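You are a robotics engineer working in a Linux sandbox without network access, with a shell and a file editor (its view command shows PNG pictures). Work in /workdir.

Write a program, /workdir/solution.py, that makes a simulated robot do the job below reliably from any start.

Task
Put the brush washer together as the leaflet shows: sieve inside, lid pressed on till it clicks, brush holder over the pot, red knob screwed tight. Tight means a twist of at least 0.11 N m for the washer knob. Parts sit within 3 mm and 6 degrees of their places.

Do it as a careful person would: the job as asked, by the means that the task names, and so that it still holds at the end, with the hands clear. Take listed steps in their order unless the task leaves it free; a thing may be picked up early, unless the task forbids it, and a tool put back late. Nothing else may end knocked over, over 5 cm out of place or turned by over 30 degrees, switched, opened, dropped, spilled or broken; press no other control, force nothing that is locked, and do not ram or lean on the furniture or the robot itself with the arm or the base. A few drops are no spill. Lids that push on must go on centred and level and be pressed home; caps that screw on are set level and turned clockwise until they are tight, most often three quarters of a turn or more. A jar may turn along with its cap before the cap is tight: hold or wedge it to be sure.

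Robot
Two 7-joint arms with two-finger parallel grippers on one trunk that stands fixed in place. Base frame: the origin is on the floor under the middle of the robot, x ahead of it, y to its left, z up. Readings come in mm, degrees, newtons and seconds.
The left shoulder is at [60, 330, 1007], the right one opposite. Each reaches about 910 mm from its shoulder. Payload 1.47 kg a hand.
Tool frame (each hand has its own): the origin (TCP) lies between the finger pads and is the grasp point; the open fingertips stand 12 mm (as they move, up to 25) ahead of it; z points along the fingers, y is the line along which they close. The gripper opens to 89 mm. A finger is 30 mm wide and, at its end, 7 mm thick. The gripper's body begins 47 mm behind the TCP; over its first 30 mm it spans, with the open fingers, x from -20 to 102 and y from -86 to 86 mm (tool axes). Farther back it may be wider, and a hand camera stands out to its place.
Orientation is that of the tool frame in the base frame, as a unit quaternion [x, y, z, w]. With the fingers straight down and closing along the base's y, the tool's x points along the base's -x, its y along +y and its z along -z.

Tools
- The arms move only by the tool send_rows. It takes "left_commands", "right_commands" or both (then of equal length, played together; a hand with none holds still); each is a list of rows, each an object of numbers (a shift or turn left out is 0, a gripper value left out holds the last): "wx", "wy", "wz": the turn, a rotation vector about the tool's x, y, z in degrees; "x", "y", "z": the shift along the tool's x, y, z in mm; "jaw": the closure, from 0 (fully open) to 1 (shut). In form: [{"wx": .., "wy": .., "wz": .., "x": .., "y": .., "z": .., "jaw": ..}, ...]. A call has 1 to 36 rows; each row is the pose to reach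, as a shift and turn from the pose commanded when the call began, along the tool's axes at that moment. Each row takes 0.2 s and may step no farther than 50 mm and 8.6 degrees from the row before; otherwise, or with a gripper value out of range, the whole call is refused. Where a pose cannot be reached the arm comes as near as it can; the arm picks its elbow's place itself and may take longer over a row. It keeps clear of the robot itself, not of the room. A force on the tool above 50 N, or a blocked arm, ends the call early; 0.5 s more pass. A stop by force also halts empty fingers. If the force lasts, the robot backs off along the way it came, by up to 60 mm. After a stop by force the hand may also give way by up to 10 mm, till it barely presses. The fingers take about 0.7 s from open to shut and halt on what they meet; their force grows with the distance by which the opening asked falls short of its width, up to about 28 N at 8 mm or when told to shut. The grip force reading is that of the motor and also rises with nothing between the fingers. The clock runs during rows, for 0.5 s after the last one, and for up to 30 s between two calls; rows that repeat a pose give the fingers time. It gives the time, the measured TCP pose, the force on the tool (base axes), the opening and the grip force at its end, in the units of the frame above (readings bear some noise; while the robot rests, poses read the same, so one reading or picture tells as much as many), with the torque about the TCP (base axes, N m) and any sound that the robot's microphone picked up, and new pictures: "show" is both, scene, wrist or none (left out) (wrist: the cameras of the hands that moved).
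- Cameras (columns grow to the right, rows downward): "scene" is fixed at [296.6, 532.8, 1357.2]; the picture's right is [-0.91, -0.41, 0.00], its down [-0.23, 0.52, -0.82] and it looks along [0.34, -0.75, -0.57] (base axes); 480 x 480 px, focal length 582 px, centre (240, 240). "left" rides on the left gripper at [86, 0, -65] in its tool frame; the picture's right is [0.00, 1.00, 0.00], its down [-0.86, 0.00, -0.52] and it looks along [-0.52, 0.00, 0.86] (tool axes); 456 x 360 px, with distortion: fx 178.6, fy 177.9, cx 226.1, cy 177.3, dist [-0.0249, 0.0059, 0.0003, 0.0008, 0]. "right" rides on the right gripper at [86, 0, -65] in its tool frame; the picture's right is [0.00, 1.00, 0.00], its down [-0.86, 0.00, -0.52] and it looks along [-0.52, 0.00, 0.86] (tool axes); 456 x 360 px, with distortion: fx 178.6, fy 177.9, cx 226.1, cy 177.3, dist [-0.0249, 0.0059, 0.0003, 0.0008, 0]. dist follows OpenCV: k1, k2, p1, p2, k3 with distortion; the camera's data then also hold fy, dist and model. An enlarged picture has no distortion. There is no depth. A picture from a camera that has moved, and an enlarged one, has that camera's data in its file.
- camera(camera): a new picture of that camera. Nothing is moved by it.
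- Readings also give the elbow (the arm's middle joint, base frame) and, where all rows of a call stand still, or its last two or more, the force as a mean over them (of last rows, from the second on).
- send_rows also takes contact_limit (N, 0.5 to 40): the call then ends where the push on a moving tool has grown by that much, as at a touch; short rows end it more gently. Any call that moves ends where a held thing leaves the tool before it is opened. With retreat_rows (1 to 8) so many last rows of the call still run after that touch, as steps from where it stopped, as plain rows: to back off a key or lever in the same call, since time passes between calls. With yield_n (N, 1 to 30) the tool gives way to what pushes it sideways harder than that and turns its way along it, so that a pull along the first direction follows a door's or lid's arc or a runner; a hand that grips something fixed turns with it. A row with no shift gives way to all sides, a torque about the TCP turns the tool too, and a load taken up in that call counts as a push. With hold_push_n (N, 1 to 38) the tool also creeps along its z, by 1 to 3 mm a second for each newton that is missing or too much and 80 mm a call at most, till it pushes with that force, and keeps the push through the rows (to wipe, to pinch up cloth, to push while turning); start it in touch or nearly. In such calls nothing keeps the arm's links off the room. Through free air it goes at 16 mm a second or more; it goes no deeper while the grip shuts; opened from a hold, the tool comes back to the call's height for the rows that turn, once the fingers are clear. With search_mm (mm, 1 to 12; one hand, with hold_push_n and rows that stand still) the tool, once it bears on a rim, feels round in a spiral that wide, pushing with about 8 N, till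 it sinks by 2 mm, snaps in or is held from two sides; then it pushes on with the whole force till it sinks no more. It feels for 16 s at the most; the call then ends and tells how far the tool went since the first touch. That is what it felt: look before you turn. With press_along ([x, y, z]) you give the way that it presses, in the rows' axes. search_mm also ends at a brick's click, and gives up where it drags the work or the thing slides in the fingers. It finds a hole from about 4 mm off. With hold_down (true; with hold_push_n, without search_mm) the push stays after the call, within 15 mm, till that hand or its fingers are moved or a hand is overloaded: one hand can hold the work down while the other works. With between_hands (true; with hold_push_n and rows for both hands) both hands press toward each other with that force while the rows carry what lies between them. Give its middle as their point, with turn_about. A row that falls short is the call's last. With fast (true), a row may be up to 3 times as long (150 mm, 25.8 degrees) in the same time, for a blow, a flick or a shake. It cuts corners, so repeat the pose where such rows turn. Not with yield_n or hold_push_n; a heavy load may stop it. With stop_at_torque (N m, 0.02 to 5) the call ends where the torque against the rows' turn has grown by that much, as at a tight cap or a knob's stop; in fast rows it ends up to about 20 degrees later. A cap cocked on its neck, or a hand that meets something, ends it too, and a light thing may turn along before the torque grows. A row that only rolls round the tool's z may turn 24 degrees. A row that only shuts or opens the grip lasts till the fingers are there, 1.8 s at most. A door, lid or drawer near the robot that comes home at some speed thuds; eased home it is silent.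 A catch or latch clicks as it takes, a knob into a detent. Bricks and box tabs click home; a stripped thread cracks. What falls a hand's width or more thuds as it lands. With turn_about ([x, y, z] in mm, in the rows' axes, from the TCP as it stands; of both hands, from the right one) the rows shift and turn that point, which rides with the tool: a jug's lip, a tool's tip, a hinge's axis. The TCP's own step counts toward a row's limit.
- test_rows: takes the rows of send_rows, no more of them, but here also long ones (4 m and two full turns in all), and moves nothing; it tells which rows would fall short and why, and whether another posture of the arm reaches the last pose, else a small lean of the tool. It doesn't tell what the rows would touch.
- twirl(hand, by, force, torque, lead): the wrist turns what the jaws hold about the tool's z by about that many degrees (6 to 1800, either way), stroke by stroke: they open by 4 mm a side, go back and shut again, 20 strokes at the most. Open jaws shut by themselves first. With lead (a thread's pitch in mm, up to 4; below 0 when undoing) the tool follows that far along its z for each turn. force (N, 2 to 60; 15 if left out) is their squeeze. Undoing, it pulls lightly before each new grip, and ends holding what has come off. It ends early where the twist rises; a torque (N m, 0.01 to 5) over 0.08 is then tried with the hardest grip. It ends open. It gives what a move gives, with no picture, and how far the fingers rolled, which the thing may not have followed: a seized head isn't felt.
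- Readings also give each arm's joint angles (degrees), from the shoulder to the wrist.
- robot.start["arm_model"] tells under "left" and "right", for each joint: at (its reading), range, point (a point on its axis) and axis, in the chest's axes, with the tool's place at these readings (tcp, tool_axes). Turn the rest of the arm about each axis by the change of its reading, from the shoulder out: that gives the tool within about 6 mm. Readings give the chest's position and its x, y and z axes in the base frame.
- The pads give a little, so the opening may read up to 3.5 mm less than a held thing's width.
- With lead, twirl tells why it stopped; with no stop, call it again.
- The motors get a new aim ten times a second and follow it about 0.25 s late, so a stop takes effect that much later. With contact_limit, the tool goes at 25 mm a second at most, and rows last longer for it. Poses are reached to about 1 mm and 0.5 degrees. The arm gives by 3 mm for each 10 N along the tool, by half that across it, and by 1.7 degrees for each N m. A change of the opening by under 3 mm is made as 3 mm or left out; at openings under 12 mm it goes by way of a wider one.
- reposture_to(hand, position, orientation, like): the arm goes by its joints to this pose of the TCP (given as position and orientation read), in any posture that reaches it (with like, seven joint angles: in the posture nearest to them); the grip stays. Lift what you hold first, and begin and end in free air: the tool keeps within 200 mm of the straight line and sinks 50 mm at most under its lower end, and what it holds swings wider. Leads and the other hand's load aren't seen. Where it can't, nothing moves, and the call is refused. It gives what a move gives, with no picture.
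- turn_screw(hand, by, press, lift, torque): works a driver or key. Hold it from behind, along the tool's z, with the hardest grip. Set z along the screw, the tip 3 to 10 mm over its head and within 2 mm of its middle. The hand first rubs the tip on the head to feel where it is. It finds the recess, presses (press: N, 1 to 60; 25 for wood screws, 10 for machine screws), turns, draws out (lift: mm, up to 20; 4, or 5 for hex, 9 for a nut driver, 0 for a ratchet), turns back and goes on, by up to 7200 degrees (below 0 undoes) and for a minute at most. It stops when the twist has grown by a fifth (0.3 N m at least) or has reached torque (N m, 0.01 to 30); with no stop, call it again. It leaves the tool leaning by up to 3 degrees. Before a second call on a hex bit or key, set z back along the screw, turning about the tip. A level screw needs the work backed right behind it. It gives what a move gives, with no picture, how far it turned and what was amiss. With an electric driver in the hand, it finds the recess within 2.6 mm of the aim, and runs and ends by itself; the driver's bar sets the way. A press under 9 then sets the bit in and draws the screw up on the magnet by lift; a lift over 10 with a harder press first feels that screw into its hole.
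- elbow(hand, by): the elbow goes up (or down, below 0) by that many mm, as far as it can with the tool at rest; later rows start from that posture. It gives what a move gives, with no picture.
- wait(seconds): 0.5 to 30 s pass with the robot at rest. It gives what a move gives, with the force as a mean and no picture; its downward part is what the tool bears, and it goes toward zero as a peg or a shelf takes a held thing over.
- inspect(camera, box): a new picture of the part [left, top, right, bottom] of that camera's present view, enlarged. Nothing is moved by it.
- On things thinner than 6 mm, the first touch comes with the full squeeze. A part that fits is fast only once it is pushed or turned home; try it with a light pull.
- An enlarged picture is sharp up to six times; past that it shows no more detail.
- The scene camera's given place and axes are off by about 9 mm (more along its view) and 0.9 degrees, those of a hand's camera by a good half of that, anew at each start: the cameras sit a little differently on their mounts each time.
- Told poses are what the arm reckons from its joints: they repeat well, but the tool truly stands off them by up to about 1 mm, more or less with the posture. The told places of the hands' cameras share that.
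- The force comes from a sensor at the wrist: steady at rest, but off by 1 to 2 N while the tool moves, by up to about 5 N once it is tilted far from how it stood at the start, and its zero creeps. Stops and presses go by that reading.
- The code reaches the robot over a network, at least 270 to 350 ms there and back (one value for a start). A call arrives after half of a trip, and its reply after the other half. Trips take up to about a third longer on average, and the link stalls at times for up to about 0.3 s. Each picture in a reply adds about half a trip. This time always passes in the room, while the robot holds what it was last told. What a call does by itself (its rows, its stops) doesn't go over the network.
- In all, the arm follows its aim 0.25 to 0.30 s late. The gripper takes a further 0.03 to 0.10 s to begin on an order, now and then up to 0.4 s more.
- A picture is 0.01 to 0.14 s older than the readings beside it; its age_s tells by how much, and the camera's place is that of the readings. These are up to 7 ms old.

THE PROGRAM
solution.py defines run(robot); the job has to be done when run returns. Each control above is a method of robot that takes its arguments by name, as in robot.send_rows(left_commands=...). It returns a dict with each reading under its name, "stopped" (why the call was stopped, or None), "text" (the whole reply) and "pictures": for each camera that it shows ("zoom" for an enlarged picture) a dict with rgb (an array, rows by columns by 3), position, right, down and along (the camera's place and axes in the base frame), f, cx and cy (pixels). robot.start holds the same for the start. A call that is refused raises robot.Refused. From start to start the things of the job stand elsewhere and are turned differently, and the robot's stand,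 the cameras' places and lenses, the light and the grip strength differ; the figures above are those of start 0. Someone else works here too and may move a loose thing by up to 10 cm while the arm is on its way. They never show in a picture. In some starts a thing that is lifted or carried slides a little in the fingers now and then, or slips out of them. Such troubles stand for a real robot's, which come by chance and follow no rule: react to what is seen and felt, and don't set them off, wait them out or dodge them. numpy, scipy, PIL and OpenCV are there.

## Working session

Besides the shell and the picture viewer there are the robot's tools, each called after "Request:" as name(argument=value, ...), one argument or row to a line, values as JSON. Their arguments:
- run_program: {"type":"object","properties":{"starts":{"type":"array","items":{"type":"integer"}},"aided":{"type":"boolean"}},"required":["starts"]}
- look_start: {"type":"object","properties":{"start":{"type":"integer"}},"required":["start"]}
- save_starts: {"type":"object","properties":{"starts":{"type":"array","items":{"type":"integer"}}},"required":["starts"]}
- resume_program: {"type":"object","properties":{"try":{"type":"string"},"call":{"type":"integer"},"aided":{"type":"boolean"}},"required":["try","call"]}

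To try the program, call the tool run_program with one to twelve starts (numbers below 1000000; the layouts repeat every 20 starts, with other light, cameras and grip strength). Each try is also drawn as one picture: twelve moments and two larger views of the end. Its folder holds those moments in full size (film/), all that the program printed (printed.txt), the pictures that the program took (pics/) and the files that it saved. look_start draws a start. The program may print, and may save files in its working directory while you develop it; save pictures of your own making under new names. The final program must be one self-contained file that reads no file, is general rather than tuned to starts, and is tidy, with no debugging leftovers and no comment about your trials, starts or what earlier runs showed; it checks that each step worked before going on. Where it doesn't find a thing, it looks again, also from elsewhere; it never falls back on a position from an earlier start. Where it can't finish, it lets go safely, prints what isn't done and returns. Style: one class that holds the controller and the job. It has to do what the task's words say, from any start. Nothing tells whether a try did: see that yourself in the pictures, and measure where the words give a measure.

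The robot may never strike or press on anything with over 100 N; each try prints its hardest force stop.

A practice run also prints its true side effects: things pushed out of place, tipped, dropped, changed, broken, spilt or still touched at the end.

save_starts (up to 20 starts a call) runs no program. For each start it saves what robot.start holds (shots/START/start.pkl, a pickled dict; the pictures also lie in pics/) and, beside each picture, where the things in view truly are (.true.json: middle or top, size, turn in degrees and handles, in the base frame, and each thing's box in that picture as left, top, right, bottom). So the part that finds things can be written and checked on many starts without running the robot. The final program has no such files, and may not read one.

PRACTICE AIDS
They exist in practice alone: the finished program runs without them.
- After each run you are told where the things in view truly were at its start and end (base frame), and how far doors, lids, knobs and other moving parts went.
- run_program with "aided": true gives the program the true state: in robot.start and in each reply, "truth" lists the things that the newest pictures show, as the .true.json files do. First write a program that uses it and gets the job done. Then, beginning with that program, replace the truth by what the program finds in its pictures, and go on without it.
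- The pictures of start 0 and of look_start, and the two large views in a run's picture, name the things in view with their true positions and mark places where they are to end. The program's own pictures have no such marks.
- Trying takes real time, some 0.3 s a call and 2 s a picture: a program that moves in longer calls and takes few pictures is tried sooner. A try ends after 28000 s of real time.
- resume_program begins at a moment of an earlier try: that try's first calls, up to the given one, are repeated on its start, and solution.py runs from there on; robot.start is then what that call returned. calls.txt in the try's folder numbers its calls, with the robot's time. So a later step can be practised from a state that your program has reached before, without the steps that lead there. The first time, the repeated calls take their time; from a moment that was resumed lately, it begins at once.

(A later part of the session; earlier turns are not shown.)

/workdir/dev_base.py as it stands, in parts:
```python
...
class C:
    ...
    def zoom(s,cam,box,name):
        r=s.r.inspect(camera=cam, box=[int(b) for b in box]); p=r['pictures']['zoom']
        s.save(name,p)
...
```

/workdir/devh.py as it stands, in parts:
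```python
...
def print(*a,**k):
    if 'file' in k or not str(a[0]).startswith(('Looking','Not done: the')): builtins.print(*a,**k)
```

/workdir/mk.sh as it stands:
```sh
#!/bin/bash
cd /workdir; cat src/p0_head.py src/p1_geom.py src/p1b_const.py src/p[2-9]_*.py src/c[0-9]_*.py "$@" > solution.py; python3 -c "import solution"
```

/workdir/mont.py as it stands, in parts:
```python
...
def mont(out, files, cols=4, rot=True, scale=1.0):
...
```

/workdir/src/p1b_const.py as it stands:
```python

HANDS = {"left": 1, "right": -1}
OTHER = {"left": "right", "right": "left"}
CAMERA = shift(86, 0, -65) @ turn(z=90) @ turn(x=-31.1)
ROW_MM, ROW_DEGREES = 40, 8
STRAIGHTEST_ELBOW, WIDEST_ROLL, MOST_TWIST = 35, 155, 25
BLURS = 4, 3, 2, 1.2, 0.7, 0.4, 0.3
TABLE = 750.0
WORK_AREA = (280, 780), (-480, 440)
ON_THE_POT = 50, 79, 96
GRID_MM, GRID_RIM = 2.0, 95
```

```bash
cd /workdir && cat src/c5_job.py tail.py devh.py e5.py e8.py
```

```text
    # ---- handling ----

    def load_pose(self):
        return self.tool(self.held.hand) @ self.held.pose

    def tool_for(self, place, rise=0.0):
        """The tool pose that holds the load so far over this place."""
        return shift(z=rise) @ place @ inv(self.held.pose)

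    def reach_round(self, hand, tool, opening):
        """Brings the open fingers down round a part."""
        self.travel(hand, backed(tool, HOVER - 5), opening)
        for by in 12, 0:
            if self.creep(hand, backed(tool, by), 4, contact_limit=6)["stopped"]:
                raise Setback("something is in the way of the fingers")
        if not self.near(hand, tool, 3):
            raise Setback(f"the {hand} arm fell short")

    def pick_up(self, name, route):
        hand, tool = route.hand, route.take.tool
        self.reach_round(hand, tool, route.take.opening)
        if self.open_to(hand, 0)["stopped"] or not max(route.width - 4.5, 1) < self.gap(hand) < route.width + 2:
            self.open_to(hand, route.take.opening)
            raise Setback(f"the fingers missed the {name}")
        centring = shift(y=-(inv(self.tool(hand)) @ tool)[1, 3])
        self.held = Record(name=name, hand=hand, pose=centring @ inv(self.tool(hand)) @ route.take.place,
                           width=route.width, gap=self.gap(hand), setbacks=0)
        del self.poses[name]
        try:
            self.lift_clear()
        except Setback:
            self.put_down_here()
            raise

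    def lift_clear(self):
        """Lifts the load until it is seen to hang clear of all that it stood on or in."""
        hand, form = self.held.hand, THINGS[self.held.name].form
        for count in range(4):
            for rise in range(0, 120, 5):
                pose = shift(z=rise) @ self.load_pose()
                gaps = [separation((form, pose), other) for other in self.bodies()
                        if other[1] is not self.poses.get("lid") or self.held.name != "post"]
                if min(*gaps, apply(pose, form.cloud)[:, 2].min() - TABLE) > (12 if count else 18):
                    break
            if count and not rise:
                return
            self.check_move(hand, self.move(hand, shift(z=rise) @ self.tool(hand)))
            self.check_load()
        raise Setback(f"the {self.held.name} does not come free")

    def release(self):
        load = self.held
        self.poses[load.name], self.held = self.load_pose(), None
        self.last_place[load.name] = middle(load.name, self.poses[load.name])
        self.open_to(load.hand, load.width + FINGER_ROOM)
        self.draw_back(load.hand)

    def draw_back(self, hand):
        goal = backed(self.tool(hand), HOVER)
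        if self.move(hand, goal)["stopped"]:
            self.move(hand, goal)

    def put_down_here(self):
        """Lowers what is in the fingers till it or they bear on something, and lets go."""
        hand, tool = self.held.hand, self.tool(self.held.hand)
        if self.gap(hand) > 1:
            self.creep(hand, shift(z=TABLE - tool[2, 3]) @ tool, 1.5, contact_limit=4)
        self.astray.add(self.held.name)
        self.release()

    def set_down(self, place):
        """Puts the load down on the board, or the post back into its block."""
        hand, in_block = self.held.hand, self.held.name == "post" and lean(place) < 1
        self.travel(hand, self.tool_for(place, 45 if in_block else 25))
        self.check_load()
        self.creep(hand, self.tool_for(place, 32 if in_block else 5), 3, contact_limit=6)
        self.creep(hand, self.tool_for(place, -14), 0.8, contact_limit=4)
        if not (in_block and self.slide_home(place, 25)):
            self.astray.add(self.held.name)
        self.release()

    # ---- the job ----

    def seat(self, name):
        return self.poses["pot"] @ PARTS[name].seat

    def line_up(self, spin):
        """Holds the load over its base and looks at both; gives its place, turned by spin."""
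        name, hand = self.held.name, self.held.hand
        part, on_pot = PARTS[name], PARTS[name].base == "pot"
        mouth = apply(self.poses["pot"] if on_pot else self.seat("post"), part.mouth)
        views = self.two_views(hand, self.tool_for(self.seat(name) @ spin, part.entry + 25), mouth, 14)
        self.check_load(views)
        if on_pot:
            return self.locate_pot(views) @ part.seat @ spin
        top = apply(self.locate_post(views), (0, 0, 160)) - apply(self.seat("post"), (0, 0, 160))
        return shift(*top) @ self.seat(name) @ spin

    def height_over(self, place):
        foot = PARTS[self.held.name].foot.mean(0)
        return apply(self.load_pose(), foot)[2] - apply(place, foot)[2]

    def touch_down(self, place):
        """Lowers the load toward its place until it bears on something."""
        hand, part = self.held.hand, PARTS[self.held.name]
        self.travel(hand, self.tool_for(place, part.entry + 22))
        for height, step in (part.entry + 12, 10), (part.entry + 6, 3):
            self.check_move(hand, self.creep(hand, self.tool_for(place, height), step, contact_limit=6))
        if not self.creep(hand, self.tool_for(place, -8), 1.2, contact_limit=4)["stopped"]:
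            raise Setback(f"nothing takes the {self.held.name}")
        self.check_move(hand, {"stopped": None})

    def slide_home(self, place, entry):
        """Feels round where the load has caught, entry over its place; tells whether it is home.

        A post held aslant would swing in the fingers if rubbed about, so it is tried step by step
        along the line of sight, in which the camera tells its place least well.
        """
        hand, home = self.held.hand, PARTS[self.held.name].home
        if self.held.name == "post" and lean(self.tool(hand)) < 145:
            ahead = unit(np.cross(UP, self.tool(hand)[:3, 1]))
            for step in 1.7, -1.7, 3.4, -3.4, 5.1, -5.1:
                if self.height_over(place) > entry - 3:
                    aim = shift(*step * ahead) @ place
                    self.follow(hand, [shift(z=5) @ self.tool(hand), self.tool_for(aim, entry + 6)])
                    self.creep(hand, self.tool_for(aim, entry - 10), 1.2, contact_limit=4)
        if self.height_over(place) > max(entry - 6, home):
            self.press(hand, 8, 0.4, search_mm=3.5)
        if home < self.height_over(place) < entry - 5:
            self.press(hand, 10, 4, yield_n=2)
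        return self.height_over(place) <= home

    def snap_home(self, place, feel):
        """Presses the lid, harder once it is over the rim; tells whether it clicked."""
        hand, sounds = self.held.hand, len(self.sounds)
        if feel:
            self.slide_home(place, PARTS["lid"].entry)
        for force in 12, 24, 38:
            if not self.clicked and (force < 30 or self.height_over(place) <= PARTS["lid"].home):
                self.press(hand, force, 3)
            self.clicked = "snap" in " ".join(self.sounds[sounds:])
        self.press(hand, 1, 2)
        self.note("pot", shift(*(self.load_pose() - place)[:2, 3] * self.clicked) @ self.poses["pot"])
        return self.clicked

    def fit_load(self, spin):
        """Puts the load into its seat and lets go."""
        name, hand, part = self.held.name, self.held.hand, PARTS[self.held.name]
        for attempt in range(3):
            place = self.line_up(spin)
            self.touch_down(place)
            if self.snap_home(place, attempt > 0) if name == "lid" else self.slide_home(place, part.entry):
                break
            rise = max(part.entry + 15 - self.height_over(place), 5)
            self.check_move(hand, self.move(hand, shift(z=rise) @ self.tool(hand)))
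        else:
            raise Setback(f"the {name} won't go in")
        self.release()
        self.poses[name] = self.seat(name) @ spin @ part.resting
        self.fitted.append(name)
        if not self.check_assembly(hand, name):
            self.fitted.remove(name)
            raise Setback(f"the {name} does not sit right")

    def fetch(self, name):
        """Finds out just how the part lies and picks it up; gives the route that it is to go."""
        route = self.plan(name)
        for _ in range(3):
            hand = route.hand
            self.park(OTHER[hand])
            self.examine(name, route)
            route = self.plan(name, favoured=hand)
            if route.hand == hand:
                self.pick_up(name, route)
                return route
        raise Setback(f"neither hand is right for the {name}")

    def install(self, name):
        """Takes a part from where and how it lies to its seat, putting it down on the way if need be."""
        for _ in range(8):
            if not self.held and name in self.astray:
                self.find_again(name)
                if self.sits_right(name) and (name != "lid" or self.clicked):
                    self.fitted.append(name)
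                    return
            route = self.plan(name, self.held.setbacks < 2) if self.held else self.fetch(name)
            if route.seated:
                self.fit_load(inv(self.seat(name)) @ route.put.place)
                return
            self.set_down(route.put.place)
        raise Setback(f"the {name} can't be brought to the pot")

    def twirl(self, hand, tool, by, torque):
        """Turns the knob and brings the hand back to its axis; tells whether the twist rose."""
        reply = self.call("twirl", hand=hand, by=by, force=20, torque=torque, lead=float(np.sign(by)))
        self.move(hand, shift(*tool[:3, 3]) @ turn(z=heading(self.tool(hand)) + 180) @ DOWN)
        return "twist" in (reply["stopped"] or "")

    def tighten(self):
        """Runs the knob down its thread and tightens it."""
        grip = PARTS["knob"].holds[0].grips[0]
        place = shift(*apply(self.poses["post"], (0, 0, 160))[:2], self.seat("knob")[2, 3] + 3)
        stances = {hand: self.stance(hand, grip, turns("knob", place), ["knob", "post"], 0) for hand in HANDS}
        if not any(stances.values()):
            raise Setback("no way to reach the knob")
        hand = self.choose_hand(stances)
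        tool = stances[hand].tool
        views = self.two_views(hand, backed(tool, HOVER - 20), apply(self.seat("post"), POST_TOP), 16,
                               grip.width + FINGER_ROOM)
        found = self.pinpoint("knob", views, [self.poses["knob"]], [3, 3, 2, 1, 1, 1])
        if found.score < 0.4:
            self.fitted.remove("knob")
            raise Setback("the knob is not where it was")
        tool[:2, 3] = apply(found.pose, (0, 0, 7))[:2]
        self.reach_round(hand, tool, grip.width + FINGER_ROOM)
        tight = (any(self.twirl(hand, tool, 720, 0.07) for _ in range(5))
                 and any(self.twirl(hand, tool, 60, TIGHT) for _ in range(6)))
        self.open_to(hand, grip.width + FINGER_ROOM)
        self.draw_back(hand)
        self.poses["knob"] = shift(z=-3) @ place
        self.poses["holder"] = self.seat("holder")
        if not self.check_assembly(hand, "knob") or not tight:
            self.fitted.remove("knob")
            raise Setback("the knob did not come tight")
        if self.off_seat("knob", self.poses["knob"])[1] > 3.5:
            raise Setback("the knob is not down")
        self.tight = True

    def withdraw(self):
        """After a setback: finds out whether the load is still there, and raises the hands."""
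        if self.held:
            self.open_to(self.held.hand, 0)
            self.held.setbacks += 1
            self.held.gap = self.gap(self.held.hand)
            if self.held.gap < 1 or self.held.setbacks > 3:
                self.put_down_here()
        for hand in HANDS:
            if self.tool(hand)[2, 3] < 960:
                self.draw_back(hand)

    def finish(self):
        """Puts down what is still held, takes the hands away and tells what is not done."""
        with suppress(Setback):
            if self.held:
                self.set_down(self.plan(self.held.name, to_seat=False).put.place)
        with suppress(Setback):
            if self.held:
                self.put_down_here()
            for hand in HANDS:
                self.park(hand)
        for name in PARTS:
            if name not in self.fitted:
                print(f"Not done: the {name} is not fitted.")
        print("Done: the brush washer is put together." if self.tight else "Not done: the knob is not tight.")

    def do_job(self):
        for count in range(24):
            name = None
            try:
                self.survey(count)
                for name in PARTS:
                    if name not in self.fitted:
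                        self.install(name)
                self.tighten()
                break
            except Setback as setback:
                print(f"Looking again: {setback}.")
                self.astray |= {name} - {None}
                with suppress(Setback):
                    self.withdraw()
        self.finish()


def run(robot):
    Washer(robot).do_job()


import pickle,time,traceback,os
np.set_printoptions(precision=2,suppress=True,linewidth=200)
DUMP=True
NAMES={'brush washer pot':'pot','washer sieve':'sieve','washer post':'post','brush holder':'holder','splash lid':'lid','washer knob':'knob','washer parts board':'board'}
def draw(view,bodies,others=()):
    im=np.clip(view.rgb,0,255).astype(np.uint8).copy()
    for b in bodies:
        p,w=visible_edges(view,b.form,b.pose,list(others))
        for u in project(view,apply(b.pose,p))[0]: cv2.circle(im,tuple(np.round(u*8).astype(int)),6,(0,255,0),-1,cv2.LINE_AA,3)
    return im[::-1,::-1]
def pstr(P): return f"{P[0,3]:.1f},{P[1,3]:.1f},{P[2,3]:.1f} y{heading(P):.1f} l{lean(P):.1f}"
class Dev(Washer):
    def __init__(self,robot):
        self.logf=open('log.txt','w'); self.ncall=0; self.nim=0; self.surveying=False
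        if 'arm_model' in robot.start and not RESUME: super().__init__(robot)
        else:
            st=pickle.load(open(RESUME,'rb')); self.__dict__.update(st); self.robot=robot; self.readings.update(robot.start)
            for h in HANDS:
                if np.allclose(self.mount[h],CAMERA): self.mount[h]=CAMERA
        me=self; self.seen_truth=[]; self.all_truth={}
        class Count:
            Refused=robot.Refused
            def __getattr__(s,n):
                def f(**k):
                    me.ncall+=1; r=getattr(robot,n)(**k)
                    if r.get('truth'): me.seen_truth=r['truth']; me.all_truth.update({t['name']:t for t in r['truth']})
                    return r
                return f
        self.robot=Count()
    def true(self,name,pose):
        for t in self.all_truth.values():
            if NAMES.get(t['name'])==name:
                c={'pot':(0,0,39),'sieve':(0,0,44),'lid':(0,0,14.5),'post':(0,0,83),'holder':(0,-6,6),'knob':(0,0,7),'board':(0,0,15.5)}[name]
                return f"ERR {apply(pose,c)-t['centre']} yaw {wrap(heading(pose)-t['yaw'],THINGS[name].period or 1e-3):.1f} tilt {t.get('tilt')}"
        return ''
    def tell(self,*names):
        self.look(self.held.hand if self.held else 'right',apply(self.poses['pot'],ring(70,100)),20)
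        self.log('TRUTH',[(NAMES[t['name']],t['centre'],t['yaw'],t['tilt']) for t in self.seen_truth if NAMES.get(t['name']) in names])
    def log(self,*a): print(f"[{self.ncall} t{self.readings['time']:.0f}]",*a,file=self.logf,flush=True)
    def save(self,tag):
        st={k:v for k,v in self.__dict__.items() if k not in('robot','logf','rng')}
        st['readings']={k:v for k,v in st['readings'].items() if k!='pictures'}
        pickle.dump(st,open(f'state_{tag}.pkl','wb')); self.log('SAVED',tag)
    def dump(self,kind,name,views,body,guess,others=()):
        if not DUMP: return
        vs=[Record(**{**{k:x for k,x in vars(v).items() if k not in('colours','open')},'rgb':v.rgb.astype(np.float16),'slopes':None}) for v in views]
        T=[t for t in self.seen_truth if NAMES.get(t['name'])==name]
        pickle.dump(dict(kind=kind,name=name,views=vs,pose=body.pose,guess=guess,others=others,truth=T,tools={h:self.tool(h) for h in HANDS},hand=self.held and self.held.hand),open(f'd{self.nim:03d}_{kind}_{name}.pkl','wb'))
    def pic(self,tag,views,body,others=()):
        self.nim+=1
        cv2.imwrite(f'f{self.nim:03d}_{tag}.jpg',np.hstack([draw(v,[body],others) for v in views])[...,::-1])
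    def call(self,control,**a):
        r=super().call(control,**a)
        snd={k:v for k,v in r.items() if 'sound' in k or 'heard' in k}
        extra=[l[:150] for l in r['text'].split('\n') if not l.startswith(('left','right','time','chest','stopped in','stops so','heard'))]
        if control=='elbow': extra.append(f"by {a['by']:.0f} -> {r[a['hand']+'_elbow']} {r[a['hand']+'_joint angles']}")
        if 'hold_push_n' in a: extra.append(f"push {a['hold_push_n']}")
        extra=[l.replace('tool went since the first touch','went') for l in extra if not l.startswith('stopped')]
        if control!='inspect' and (r.get('stopped') or snd or extra or control!='send_rows'):
            h=a.get('hand') or ('left' if 'left_commands' in a else 'right')
            self.log('  call',control,h,(r.get('stopped') or '').split('): ')[-1][:44],snd or '',extra or '','F',r.get(h+'_force'),'at',pstr(self.tool(h)),'gap',self.gap(h),*(['h %.1f'%(apply(self.load_pose(),PARTS[self.held.name].foot.mean(0))-apply(self.seat(self.held.name),PARTS[self.held.name].foot.mean(0)))[2]] if self.held else []))
        return r
    def survey(self,*a):
        self.surveying=True
        try: super().survey(*a)
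        finally: self.surveying=False
        self.log('survey',' | '.join(n+' '+pstr(p) for n,p in self.poses.items()))
    def measure(self,*a):
        b=super().measure(*a)
        if not self.surveying and not getattr(self,'pinning',0): self.report('measure',a[0],a[1],a[2],b)
        return b
    def pinpoint(self,*a):
        self.pinning=1
        try: b=super().pinpoint(*a)
        finally: self.pinning=0
        self.report('pin',a[0],a[1],a[2],b); return b
    def recognise(self,name,views,*a):
        self.pinning=1; t=time.time()
        try: b=super().recognise(name,views,*a)
        finally: self.pinning=0
        if name in self.astray or not b:
            if b: self.pic('rec_'+name,views,b,self.bodies([name]))
            self.dumpv('rec',name,views)
            self.log('recognise',name,*([f'f{self.nim} score {b.score:.2f} rank {b.rank:.2f}',pstr(b.pose),self.true(name,b.pose)] if b else ['NONE']),f'{time.time()-t:.0f}s')
        return b
    def dumpv(self,kind,name,views):
        vs=[Record(**{**{k:x for k,x in vars(v).items() if k not in('colours','open')},'rgb':v.rgb.astype(np.float16),'slopes':None}) for v in views]
        pickle.dump(dict(name=name,views=vs,poses=self.poses,fitted=self.fitted,truth=list(self.all_truth.values())),open(f'{kind}{self.ncall:03d}_{name}.pkl','wb'))
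    def report(self,kind,name,views,guesses,b):
        self.pic(name,views,b,self.bodies([name]))
        if name in self.astray: self.dump('fit',name,views,b,guesses[0],self.bodies([name]))
        self.log(kind,name,f'f{self.nim} score {b.score:.2f} n{b.seen}',pstr(b.pose),'moved',offset(guesses[0],b.pose).round(1),self.true(name,b.pose))
    def check_load(self,*a):
        before=self.held.pose; riding,b=super().check_load(*a)
        self.pic('held',riding,b)
        if self.held.name in self.astray or b.score<.7: self.dump('held',self.held.name,riding,b,before)
        self.log('held',f'f{self.nim} score {b.score:.2f} n{b.seen} moved',offset(before,self.held.pose).round(1),self.true(self.held.name,self.load_pose()))
        return riding,b
    def plan(self,name,*a,**k):
        t=time.time(); r=super().plan(name,*a,**k)
        self.log('plan',name,r.hand,f'cost {r.cost:.0f} take',pstr(r.take.tool) if hasattr(r.take,'tool') else 'held','put',pstr(r.put.tool),'' if r.seated else 'RELAY '+pstr(r.put.place),f'{time.time()-t:.1f}s'); return r
    def slide_home(self,place,*a):
        ok=super().slide_home(place,*a); e=offset(place,self.load_pose()); self.log('INSERT',self.held.name,ok,f'h {self.height_over(place):.1f}',e); return ok
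    def snap_home(self,place,*a):
        ok=super().snap_home(place,*a); e=offset(place,self.load_pose()); self.log('SNAP',self.held.name,ok,f'h {self.height_over(place):.1f}',e); return ok
    def check_assembly(self,hand,name):
        r=super().check_assembly(hand,name); self.log('ASSEMBLY',name,r,np.array(self.off_seat(name,self.poses[name]))); return r
    def install(self,name):
        self.save('before_'+name); super().install(name)
    def tighten(self):
        self.save('before_tighten'); super().tighten()
    def withdraw(self):
        import sys
        self.log('SETBACK',sys.exc_info()[1],'joints',self.readings['right_joint angles'],self.readings['left_joint angles']); super().withdraw()
    def way(self,hand,goal,gap):
        w=super().way(hand,goal,gap)
        if w.fault>5.5: self.log('way fault',hand,f'{w.fault:.1f}',pstr(goal))
        return w
def still(w,h,n,**k):
    r=w.call('send_rows',**{h+'_commands':[{'z':0.0}]*n},**k)
    w.log('still',k,pstr(w.tool(h)),r[h+'_force'],r[h+'_moment'],'gap',w.gap(h),r['stopped'],[l for l in r['text'].split('\n') if not l.startswith(('left','right','time','chest'))],[k for k in r if not k.startswith(('left','right','time','chest'))]); return r
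import builtins
def print(*a,**k):
    if 'file' in k or not str(a[0]).startswith(('Looking','Not done: the')): builtins.print(*a,**k)
RESUME=None
def run(robot):
    w=Dev(robot)
    try: w.do_job()
    except Exception: traceback.print_exc(); w.log('CRASH',traceback.format_exc())
    w.log('END',w.fitted,w.tight)
RESUME=None
WHICH=["post"]*3
class Drop(Dev):
    def check_move(self,hand,reply):
        super().check_move(hand,reply)
    def follow(self,hand,poses,gap=None,**limits):
        L=self.load(hand)
        if L and self.todrop and L.name==self.todrop[0] and not limits and gap is None and np.linalg.norm((poses[-1]-self.tool(hand))[:2,3])>100:
            self.todrop.pop(0)
            k=int(self.rng.integers(1,len(poses)+1)); poses=poses[:k+2][:21]
            steps=[inv(self.tool(hand))@p for p in poses]
            rows=[dict(zip(("x","y","z","wx","wy","wz"),np.r_[s[:3,3],rotvec(s)].tolist())) for s in steps]
            for r in rows[max(len(rows)-3,0):]: r['jaw']=1-(L.width+14)/89
            self.call('send_rows',**{hand+'_commands':rows}); self.log('DROP',L.name,k,pstr(self.load_pose()))
            self.call('wait',seconds=0.5)
            r=super().follow(hand,[self.tool(hand)],gap=0); r['stopped']='left the tool'; return r
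        return super().follow(hand,poses,gap,**limits)
def run(robot):
    w=Drop(robot); w.rng=np.random.default_rng(int(abs(robot.start['left_position'][0]*10+robot.start['right_position'][1]*10+robot.start['pictures']['left']['rgb'].sum()%1000)))
    w.todrop=list(WHICH) if not RESUME else []
    try: w.do_job()
    except Exception: traceback.print_exc(); w.log('CRASH',traceback.format_exc())
    w.log('END',w.fitted,w.tight)
```

```bash
cd /workdir && ./mk.sh tail.py && mkdir -p keep && cp solution.py keep/sol_ctx6_a.py
```

```text
(no output)
```

Request:
run_program(
  starts=[106,110,112,114],
)

```text
start 106: the program ran to its end; ended at 516 s after 175 calls; force stops 0; side effects: none; picture: runs/027_start106/film.png
truly, at the start (base frame, mm): brush washer pot middle [572.0, -243.0, 789.0], turned -167.0 degrees; washer sieve middle [609.0, 37.0, 800.0], turned -90.0 degrees; washer post middle [610.0, 125.0, 839.0], turned -90.0 degrees; brush holder middle [483.0, 168.0, 762.0], turned -112.0 degrees; splash lid middle [482.0, -91.0, 769.0], turned 166.0 degrees; washer knob middle [613.0, -35.0, 763.0], turned 115.0 degrees; jar lid middle [760.0, 625.0, 809.0], turned -16.0 degrees; ochre paint jar middle [760.0, 625.0, 781.0], turned -16.0 degrees; brush washer leaflet middle [808.0, -207.0, 883.0], turned -94.0 degrees; plastic plate middle [820.0, 450.0, 756.0], turned -90.0 degrees
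truly, at the end (base frame, mm): brush washer pot middle [572.0, -243.0, 789.0], turned -167.0 degrees; washer sieve middle [586.0, -239.0, 803.0], turned -92.0 degrees; washer post middle [520.0, -255.0, 841.0], turned -167.0 degrees; brush holder middle [569.0, -239.0, 903.0], turned -168.0 degrees; splash lid middle [587.0, -239.0, 832.0], turned 149.0 degrees; washer knob middle [521.0, -255.0, 917.0], turned -166.0 degrees
Done: the brush washer is put together.

start 110: the program ran to its end; ended at 465 s after 175 calls; force stops 0; side effects: none; picture: runs/027_start110/film.png
truly, at the start (base frame, mm): brush washer pot middle [532.0, -174.0, 789.0], turned -57.0 degrees; washer sieve middle [578.0, 142.0, 800.0], turned -90.0 degrees; washer post middle [580.0, 230.0, 839.0], turned -90.0 degrees; brush holder middle [482.0, 235.0, 762.0], turned -61.0 degrees; splash lid middle [446.0, 72.0, 770.0], turned -113.0 degrees; washer knob middle [618.0, -13.0, 763.0], turned -20.0 degrees; washer parts board middle [540.0, 130.0, 765.0], turned -90.0 degrees
truly, at the end (base frame, mm): brush washer pot middle [532.0, -173.0, 789.0], turned -57.0 degrees; washer sieve middle [523.0, -160.0, 803.0], turned -13.0 degrees; washer post middle [561.0, -218.0, 841.0], turned -147.0 degrees; brush holder middle [531.0, -176.0, 903.0], turned -61.0 degrees; splash lid middle [523.0, -160.0, 832.0], turned -125.0 degrees; washer knob middle [561.0, -217.0, 917.0], turned -74.0 degrees
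truly, parts that move: water mister trigger turns from 0 (shut) to 20 (open) degrees: -0 at the start, -0 to -0 on the way, -0 at the end
Done: the brush washer is put together.

start 112: the program ran to its end; ended at 477 s after 172 calls; force stops 0; side effects: none; picture: runs/027_start112/film.png
truly, at the start (base frame, mm): brush washer pot middle [521.0, -210.0, 789.0], turned 32.0 degrees; washer sieve middle [578.0, 92.0, 800.0], turned -90.0 degrees; washer post middle [580.0, 180.0, 839.0], turned -90.0 degrees; brush holder middle [468.0, 202.0, 762.0], turned 116.0 degrees; splash lid middle [465.0, -31.0, 770.0], turned 70.0 degrees; washer knob middle [595.0, -37.0, 763.0], turned 135.0 degrees; jar lid middle [710.0, 675.0, 809.0], turned -16.0 degrees; brush washer leaflet middle [772.0, -158.0, 883.0], turned -90.0 degrees
truly, at the end (base frame, mm): brush washer pot middle [522.0, -211.0, 789.0], turned 32.0 degrees; washer sieve middle [508.0, -219.0, 803.0], turned 151.0 degrees; washer post middle [567.0, -183.0, 841.0], turned -148.0 degrees; brush holder middle [526.0, -213.0, 903.0], turned 30.0 degrees; splash lid middle [508.0, -219.0, 832.0], turned 33.0 degrees; washer knob middle [566.0, -183.0, 917.0], turned 15.0 degrees
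truly, parts that move: water mister trigger turns from 0 (shut) to 20 (open) degrees: -0 at the start, -0 to -0 on the way, -0 at the end
Done: the brush washer is put together.

start 114: the program ran to its end; ended at 645 s after 247 calls; force stops 0; side effects: none; picture: runs/027_start114/film.png
truly, at the start (base frame, mm): brush washer pot middle [518.0, -162.0, 789.0], turned 102.0 degrees; washer sieve middle [524.0, 115.0, 800.0], turned -86.0 degrees; washer post middle [520.0, 203.0, 839.0], turned -86.0 degrees; brush holder middle [419.0, 156.0, 762.0], turned -86.0 degrees; splash lid middle [459.0, 6.0, 770.0], turned -86.0 degrees; washer knob middle [567.0, 17.0, 763.0], turned -162.0 degrees; washer parts board middle [487.0, 100.0, 765.0], turned -86.0 degrees; wide 26 mm flat paintbrush middle [644.0, 230.0, 756.0], turned 87.0 degrees; 6 mm round paintbrush middle [693.0, 255.0, 754.0], turned 89.0 degrees; brush washer leaflet middle [721.0, -130.0, 883.0], turned -87.0 degrees; plastic cup middle [784.0, 189.0, 786.0], turned -120.0 degrees; water mister trigger middle [870.0, 60.0, 930.0], turned to -0.0 degrees (shut 0.0, open 20.0)
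truly, at the end (base frame, mm): brush washer pot middle [518.0, -162.0, 789.0], turned 102.0 degrees; washer sieve middle [521.0, -177.0, 803.0], turned -126.0 degrees; washer post middle [508.0, -109.0, 841.0], turned -169.0 degrees; brush holder middle [523.0, -158.0, 903.0], turned 100.0 degrees; splash lid middle [521.0, -177.0, 832.0], turned -105.0 degrees; washer knob middle [508.0, -110.0, 917.0], turned -176.0 degrees
truly, parts that move: water mister trigger turns from 0 (shut) to 20 (open) degrees: -0 at the start, -0 to -0 on the way, -0 at the end
Looking again: the sieve has slipped.
Looking again: the knob won't go in.
Done: the brush washer is put together.
```

View /workdir/runs/027_start114/film.png

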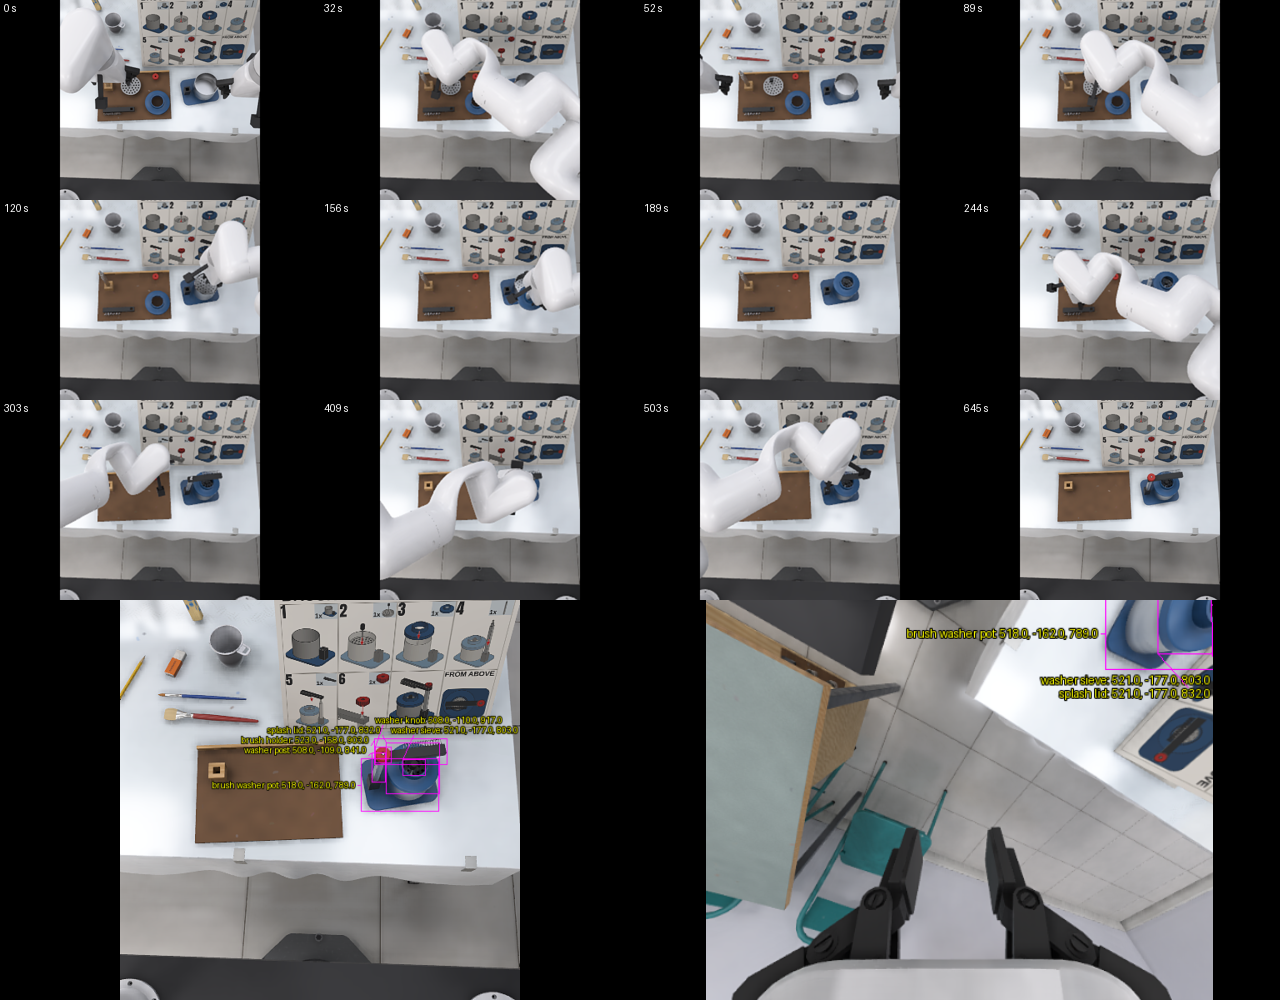

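```bash
cd /workdir && ls runs/027_start114 && cut -c1-220 runs/027_start114/calls.txt | sed -n '1,12p' && grep -n -i -E "knob|twirl|search|stopped" runs/027_start114/calls.txt | tail -30 | cut -c1-200
```

```text
calls.txt
film
film.png
pics
printed.txt
solution.py
1 1.5 s reposture_to
2 2.8 s send_rows
3 3.9 s send_rows
4 4.2 s inspect
5 7.0 s send_rows
6 8.1 s send_rows
7 8.3 s inspect
8 9.6 s inspect
9 10.1 s inspect
10 10.5 s inspect
11 11.0 s inspect
12 19.4 s send_rows
230:230 503.2 s twirl
232:232 553.4 s twirl
234:234 604.8 s twirl
236:236 617.8 s twirl
238:238 631.0 s twirl
```

```bash
cd /workdir && ./mk.sh devh.py e5.py && cat sm.py lg.sh ed.py
```

```text
"""sm.py RUN : one short report per try"""
import sys,glob,re
for d in sorted(glob.glob(f'runs/{sys.argv[1]}_*'),key=lambda d:int(d.split('start')[-1])):
    try: L=open(d+'/log.txt').read().split('\n')
    except FileNotFoundError: print(d,open(d+'/printed.txt').read()[:600]); continue
    out=[]
    for l in L:
        if any(k in l for k in('SETBACK','CRASH','END ','RELAY','left the tool','thud','False h','DROP')):
            l=re.sub(r' joints .*','',l); l=re.sub(r'F \[.*?\] ','',l); l=re.sub(r'; the commanded.*?( at |$)',r'\1',l); l=re.sub(r'stopped in row.*','',l)
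            out.append(re.sub(' +',' ',l)[:130])
        m=re.match(r'(\[.*?\]) (recognise|pin) (\w+) (f\d+) score (\S+).*? l(\S+) .*ERR \[(.*?)\].*tilt (\d+)',l)
        if m and (max(abs(float(x)) for x in m[7].split())>8 or abs(float(m[6])-int(m[8]))>15): out.append(f'{m[1]} {m[2]} {m[3]} {m[4]} s{m[5]} l{m[6]}/{m[8]} ERR {m[7]}')
        if 'NONE' in l: out.append(l)
        m=re.match(r'(\[.*?\]) held f\d+ score (\S+) n\d+ moved \[(.*?)\]',l)
        if m:
            v=[float(x) for x in m[3].split()]
            if max(map(abs,v))>3 or float(m[2])<.6: out.append(f'{m[1]} held {m[2]} {[round(x,1) for x in v]}')
    print(d[5:],*(out if len(out)<26 else out[:22]+['...']+out[-3:]),sep='\n   ')
#!/bin/bash
# lg.sh RUN_startS [grep -v pattern]
grep -v "call inspect\|SAVED\|way fault right 1.0\|${2:-zzzz}" /workdir/runs/$1/log.txt | sed 's/the force on the tool changed by as much as/TOUCH/; s/it sank and bears again, or is held from two/SANK/; s/send_rows //; s/  */ /g; s/the twist at the wrist rose to the torque as/TWIST/' | cut -c1-${W:-200}
def sub(f,a,b,n=1):
    import glob
    f=glob.glob('/workdir/src/'+f+'*')[0]; s=open(f).read(); assert s.count(a)>=1,(f,a); assert n==0 or s.count(a)==1,('many',a); open(f,'w').write(s.replace(a,b))
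def method(f,name,text):
    """replaces a def (top-level or method) by text"""
    import glob,re
    f=glob.glob('/workdir/src/'+f+'*')[0]; s=open(f).read()
    m=re.search(r'^( *)def '+name+r'\(.*?(?=^\1(def |class |# |@)|^[A-Z#]|\Z)',s,re.S|re.M); assert m,name
    tail=m[0][len(m[0].rstrip('\n')):]
    open(f,'w').write(s[:m.start()]+(text.strip('\n')+tail if text else '')+s[m.end():])
```

Request:
run_program(
  starts=[114,116],
  aided=true,
)

```text
start 114: the program ran to its end; ended at 509 s after 193 calls; force stops 0; side effects: none; picture: runs/028_start114/film.png
truly, at the start (base frame, mm): brush washer pot middle [518.0, -162.0, 789.0], turned 102.0 degrees; washer sieve middle [524.0, 115.0, 800.0], turned -86.0 degrees; washer post middle [520.0, 203.0, 839.0], turned -86.0 degrees; brush holder middle [419.0, 156.0, 762.0], turned -86.0 degrees; splash lid middle [459.0, 6.0, 770.0], turned -86.0 degrees; washer knob middle [567.0, 17.0, 763.0], turned -162.0 degrees; washer parts board middle [487.0, 100.0, 765.0], turned -86.0 degrees; wide 26 mm flat paintbrush middle [644.0, 230.0, 756.0], turned 87.0 degrees; 6 mm round paintbrush middle [693.0, 255.0, 754.0], turned 89.0 degrees; brush washer leaflet middle [721.0, -130.0, 883.0], turned -87.0 degrees; plastic cup middle [784.0, 189.0, 786.0], turned -120.0 degrees; water mister trigger middle [870.0, 60.0, 930.0], turned to -0.0 degrees (shut 0.0, open 20.0)
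truly, at the end (base frame, mm): brush washer pot middle [518.0, -162.0, 789.0], turned 102.0 degrees; washer sieve middle [521.0, -177.0, 803.0], turned -131.0 degrees; washer post middle [507.0, -110.0, 841.0], turned -168.0 degrees; brush holder middle [522.0, -159.0, 903.0], turned 100.0 degrees; splash lid middle [521.0, -178.0, 832.0], turned -107.0 degrees; washer knob middle [507.0, -111.0, 917.0], turned 179.0 degrees
truly, parts that move: water mister trigger turns from 0 (shut) to 20 (open) degrees: -0 at the start, -0 to -0 on the way, -0 at the end
Done: the brush washer is put together.

start 116: the program ran to its end; ended at 556 s after 210 calls; force stops 0; side effects: none; picture: runs/028_start116/film.png
truly, at the start (base frame, mm): brush washer pot middle [467.0, -106.0, 789.0], turned 8.0 degrees; washer sieve middle [528.0, 142.0, 800.0], turned -90.0 degrees; washer post middle [530.0, 230.0, 839.0], turned -90.0 degrees; brush holder middle [406.0, 198.0, 762.0], turned 142.0 degrees; splash lid middle [455.0, 38.0, 770.0], turned -90.0 degrees; washer knob middle [554.0, 5.0, 763.0], turned -81.0 degrees; brush washer leaflet middle [714.0, -159.0, 883.0], turned -90.0 degrees; washer parts board middle [490.0, 130.0, 765.0], turned -90.0 degrees; wide 26 mm flat paintbrush middle [644.0, 230.0, 756.0], turned 87.0 degrees; 6 mm round paintbrush middle [693.0, 255.0, 754.0], turned 89.0 degrees
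truly, at the end (base frame, mm): brush washer pot middle [467.0, -106.0, 789.0], turned 8.0 degrees; washer sieve middle [451.0, -108.0, 803.0], turned 128.0 degrees; washer post middle [519.0, -98.0, 841.0], turned 8.0 degrees; brush holder middle [469.0, -110.0, 903.0], turned 7.0 degrees; splash lid middle [451.0, -108.0, 832.0], turned -111.0 degrees; washer knob middle [518.0, -98.0, 917.0], turned -97.0 degrees
truly, parts that move: water mister trigger turns from 0 (shut) to 20 (open) degrees: -0 at the start, -0 to -0 on the way, -0 at the end
Done: the brush washer is put together.
```

```bash
cd /workdir && python3 sm.py 028 && W=170 ./lg.sh 028_start114 | grep -i -E "knob|INSERT|SNAP|post f" | tail -22; sed -n '150,232p' runs/027_start114/calls.txt | awk '{printf "%s:%s:%s ", $1,$2,substr($4,1,4)}'
```

```text
028_start114
   [63 t116] SNAP lid False h 7.0 [-0.03 0.11 6.98 0.2 -0.16 -0.24]
   [193 t509] END ['sieve', 'lid', 'post', 'holder', 'knob'] True
028_start116
   [113 t208] call send_rows right the held thing left the tool at 412.3,61.6,874.2 y86.4 l179.7 gap 0.0 h -50.2
   [113 t208] SETBACK the holder has slipped
   [171 t330] held 0.59 [-1.5, 0.2, 1.2, -0.0, -0.7, -0.0]
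   [210 t556] END ['sieve', 'lid', 'post', 'holder', 'knob'] True
[63 t116] SNAP lid False h 7.0 [-0.03 0.11 6.98 0.2 -0.16 -0.24]
[73 t129] INSERT lid True h 2.4 [ 0.59 -0.19 2.37 -0.03 -0.05 0.13]
[75 t136] call right {'heard': 'snap'} ['push 24'] F [-12.1, -5.6, 23.2] at 521.4,-178.4,854.5 y117.3 l179.3 gap 51.1 h 0.9
[76 t139] SNAP lid True h 0.8 [ 0.11 -0.18 0.77 -0.19 -0.09 0.13]
[87 t156] measure post f17 score 0.86 n277 520.5,201.7,755.5 y-85.8 l0.3 moved [ 2.6 -1.2 -0.6 -0.7 -0.3 -2.3] ERR [ 0.41 -0.96 -0.53] yaw 0.2 tilt 0
[87 t156] pin post f18 score 0.87 n277 520.5,201.7,755.7 y-86.0 l0.2 moved [ 0.1 -0.3 -0. -0.2 -0.1 -0.2] ERR [ 0.4 -1. -0.35] yaw 0.0 tilt 0
[104 t190] INSERT post True h 0.0 [ 0.38 0.05 0.03 0.05 -0.23 0.23]
[110 t197] pin post f23 score 0.80 n267 504.9,-109.1,758.1 y11.9 l0.4 moved [-0.8 0.4 0.1 0. 0.4 0.1] ERR [-1.62 -0.15 0.11] yaw -0.1 tilt 0
[127 t232] pin post f28 score 0.95 n240 506.2,-109.4,758.1 y12.4 l0.0 moved [ 1.3 -0.3 0. -0. -0.3 0.5] ERR [-0.79 -0.4 0.12] yaw 0.4 tilt 0
[132 t246] INSERT holder True h 0.6 [ 0.26 0.81 0.83 -0.21 -0.02 0.1 ]
[138 t254] plan knob left cost 36 take 566.1,18.6,788.6 y-170.8 l152.3 put 505.0,-109.7,942.2 y177.0 l150.0 3.2s
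[146 t275] measure knob f31 score 0.81 n229 566.1,17.2,755.6 y8.4 l2.5 moved [-0.2 -0.5 -0.8 1. 0.3 0.1] ERR [-0.62 0.29 -0.36] yaw -0.0 tilt 0
[146 t275] pin knob f32 score 0.70 n226 567.1,17.4,755.7 y8.3 l0.2 moved [ 0.7 0.1 -0.3 -0. 0.2 -0. ] ERR [ 0.09 0.36 -0.33] yaw 0.0 tilt 0
[146 t275] plan knob left cost 30 take 567.5,17.8,789.3 y-171.4 l162.4 put 506.3,-109.7,943.0 y177.0 l160.0 2.9s
[157 t294] pin post f35 score 0.84 n113 505.9,-109.1,758.3 y11.8 l0.8 moved [-0.9 0.6 0.1 0.7 0.3 -0.8] ERR [-0.7 -0.18 0.25] yaw -0.2 tilt 1
[161 t304] INSERT knob True h 5.2 [ 0.46 0.28 5.25 0.17 -0.05 -0.04]
[167 t309] pin knob f37 score 0.85 n226 505.2,-111.4,915.4 y-3.4 l3.0 moved [-0.2 -1.7 -0.6 -1.2 2.8 0. ] ERR [-1.43 -0.23 -0.57] yaw 0.0 tilt 1
[167 t309] ASSEMBLY knob True [1.76 5.44 3.04]
[172 t321] pin knob f38 score 0.73 n200 506.6,-110.3,915.8 y-3.4 l2.0 moved [ 1.3 1.1 0.3 3.2 -3. -0.1] ERR [-0.46 0.45 -0.25] yaw -0.0 tilt 1
[192 t504] pin knob f40 score 0.89 n212 506.6,-111.3,908.9 y0.0 l3.8 moved [ 0.1 -0. -1.1 -2.4 3. 0. ] ERR [-0.02 0.01 -1.07] yaw 0.0 tilt 1
[192 t504] ASSEMBLY knob True [ 1.5 -1.06 3.81]
[193 t509] END ['sieve', 'lid', 'post', 'holder', 'knob'] True
150:284.5:send 151:284.7:insp 152:286.8:send 153:287.1:insp 154:295.3:send 155:297.0:send 156:300.7:send 157:301.0:insp 158:302.7:send 159:303.0:insp 160:308.0:send 161:311.4:send 162:313.0:send 163:314.5:send 164:315.7:send 165:316.0:insp 166:319.6:send 167:319.9:insp 168:321.4:send 169:321.7:insp 170:322.2:insp 171:324.3:send 172:325.5:send 173:326.8:send 174:329.8:send 175:347.3:send 176:348.4:send 177:349.7:send 178:350.0:insp 179:351.8:repo 180:353.1:send 181:353.4:insp 182:353.9:insp 183:355.9:send 184:357.1:send 185:358.3:send 186:361.2:send 187:378.6:send 188:379.7:send 189:381.0:send 190:381.4:insp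 191:382.8:send 192:383.1:insp 193:383.6:insp 194:385.7:send 195:387.0:send 196:388.3:send 197:391.3:send 198:408.7:send 199:409.8:send 200:410.9:send 201:411.2:insp 202:411.7:insp 203:412.2:insp 204:412.7:insp 205:413.2:insp 206:415.9:send 207:416.3:insp 208:417.7:send 209:418.0:insp 210:418.6:insp 211:420.3:send 212:421.6:send 213:422.8:send 214:425.9:send 215:437.8:send 216:439.2:send 217:441.2:send 218:443.4:send 219:443.7:insp 220:445.2:send 221:445.5:insp 222:451.1:send 223:454.4:send 224:454.7:insp 225:456.2:send 226:456.5:insp 227:457.8:send 228:461.0:send 229:462.6:send 230:503.2:twir 231:504.3:send 232:553.4:twir 
```

```bash
cd /workdir && ls runs/027_start114/pics | grep png | tail -22 | tr '\n' ' '; cat mont.py; cat st.py
```

```text
200_zoom.png 201_zoom.png 210_zoom.png 213_zoom.png 214_zoom.png 223_zoom.png 225_zoom.png 226_zoom.png 235_zoom.png 236_zoom.png 237_zoom.png 238_zoom.png 239_zoom.png 241_zoom.png 243_zoom.png 244_zoom.png 254_zoom.png 256_zoom.png 259_zoom.png 261_zoom.png 284_zoom.png 286_zoom.png import sys
from PIL import Image, ImageDraw
def mont(out, files, cols=4, rot=True, scale=1.0):
    ims=[Image.open(f).convert('RGB') for f in files]
    if scale!=1: ims=[i.resize((int(i.width*scale),int(i.height*scale)),Image.LANCZOS) for i in ims]
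    w=max(i.width for i in ims); h=max(i.height for i in ims)
    W=Image.new('RGB',(w*min(cols,len(ims)),h*((len(ims)+cols-1)//cols)))
    for k,(i,f) in enumerate(zip(ims,files)):
        if rot: i=i.rotate(180)
        ImageDraw.Draw(i).text((3,3),f.split('/')[-1],fill=(255,0,255))
        W.paste(i,((k%cols)*w,(k//cols)*h))
    W.save(out)
if __name__=='__main__':
    mont(sys.argv[1],sys.argv[3:],int(sys.argv[2]))
import sys,glob
from PIL import Image, ImageDraw
d=sys.argv[1]; fs=[f for k in sys.argv[2:] for f in sorted(glob.glob(f'runs/{d}*/f{int(k):03d}_*.jpg'))]
ims=[Image.open(f) for f in fs]
cols=2 if len(ims)>3 else 1
w=max(i.width for i in ims)
W=Image.new('RGB',(w*cols,360*((len(ims)+cols-1)//cols)))
for k,(i,f) in enumerate(zip(ims,fs)):
    ImageDraw.Draw(i).text((3,3),f[5:],fill=(255,0,255)); W.paste(i,(k%cols*w,k//cols*360))
W.save('v/a.png')
```

```bash
cd /workdir && P=runs/027_start114/pics; ls $P | grep png | tail -34 | tr '\n' ' '; python3 - <<'E'
import glob
from mont import mont
fs=sorted(glob.glob('runs/027_start114/pics/*zoom.png'))[-28:]
mont('v/a.png',fs[:24],6,scale=0.55)
E
```

```text
154_zoom.png 156_zoom.png 163_zoom.png 166_zoom.png 168_zoom.png 169_zoom.png 179_zoom.png 182_zoom.png 186_zoom.png 189_zoom.png 195_zoom.png 198_zoom.png 200_zoom.png 201_zoom.png 210_zoom.png 213_zoom.png 214_zoom.png 223_zoom.png 225_zoom.png 226_zoom.png 235_zoom.png 236_zoom.png 237_zoom.png 238_zoom.png 239_zoom.png 241_zoom.png 243_zoom.png 244_zoom.png 254_zoom.png 256_zoom.png 259_zoom.png 261_zoom.png 284_zoom.png 286_zoom.png 
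```

View /workdir/v/a.png

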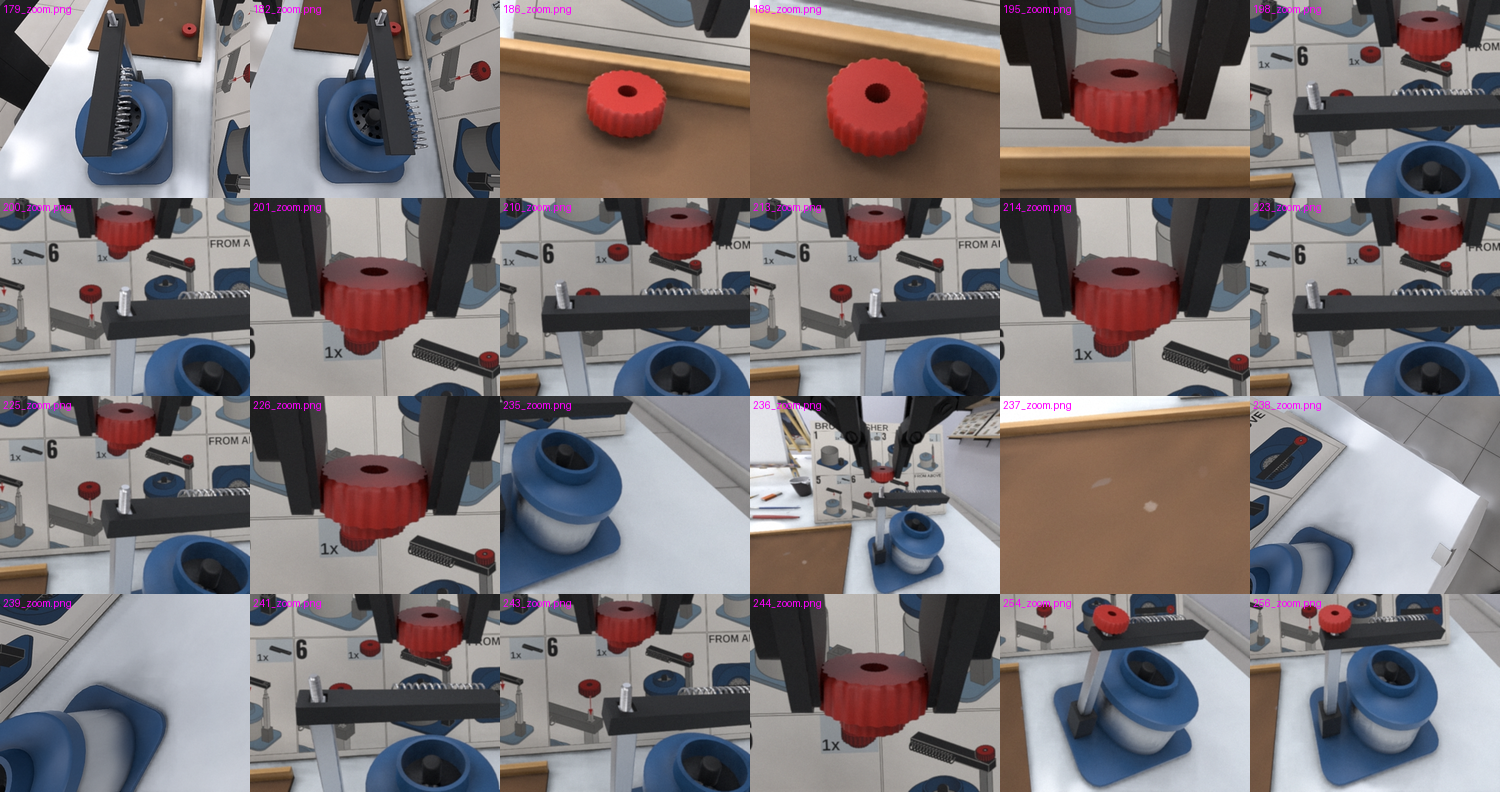

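```bash
cd /workdir && cat > solution.py <<'E'
def run(robot):
    r = robot.inspect(camera="left", box=[150, 90, 302, 210])
    for t in r["truth"]:
        if t["name"].startswith(("washer", "brush h")): print(t["name"], t["centre"], t["yaw"], t.get("tilt"))
    print(r["left_position"] if "left_position" in r else robot.start["left_position"], robot.start["text"][:600])
E
```

```text
(no output)
```

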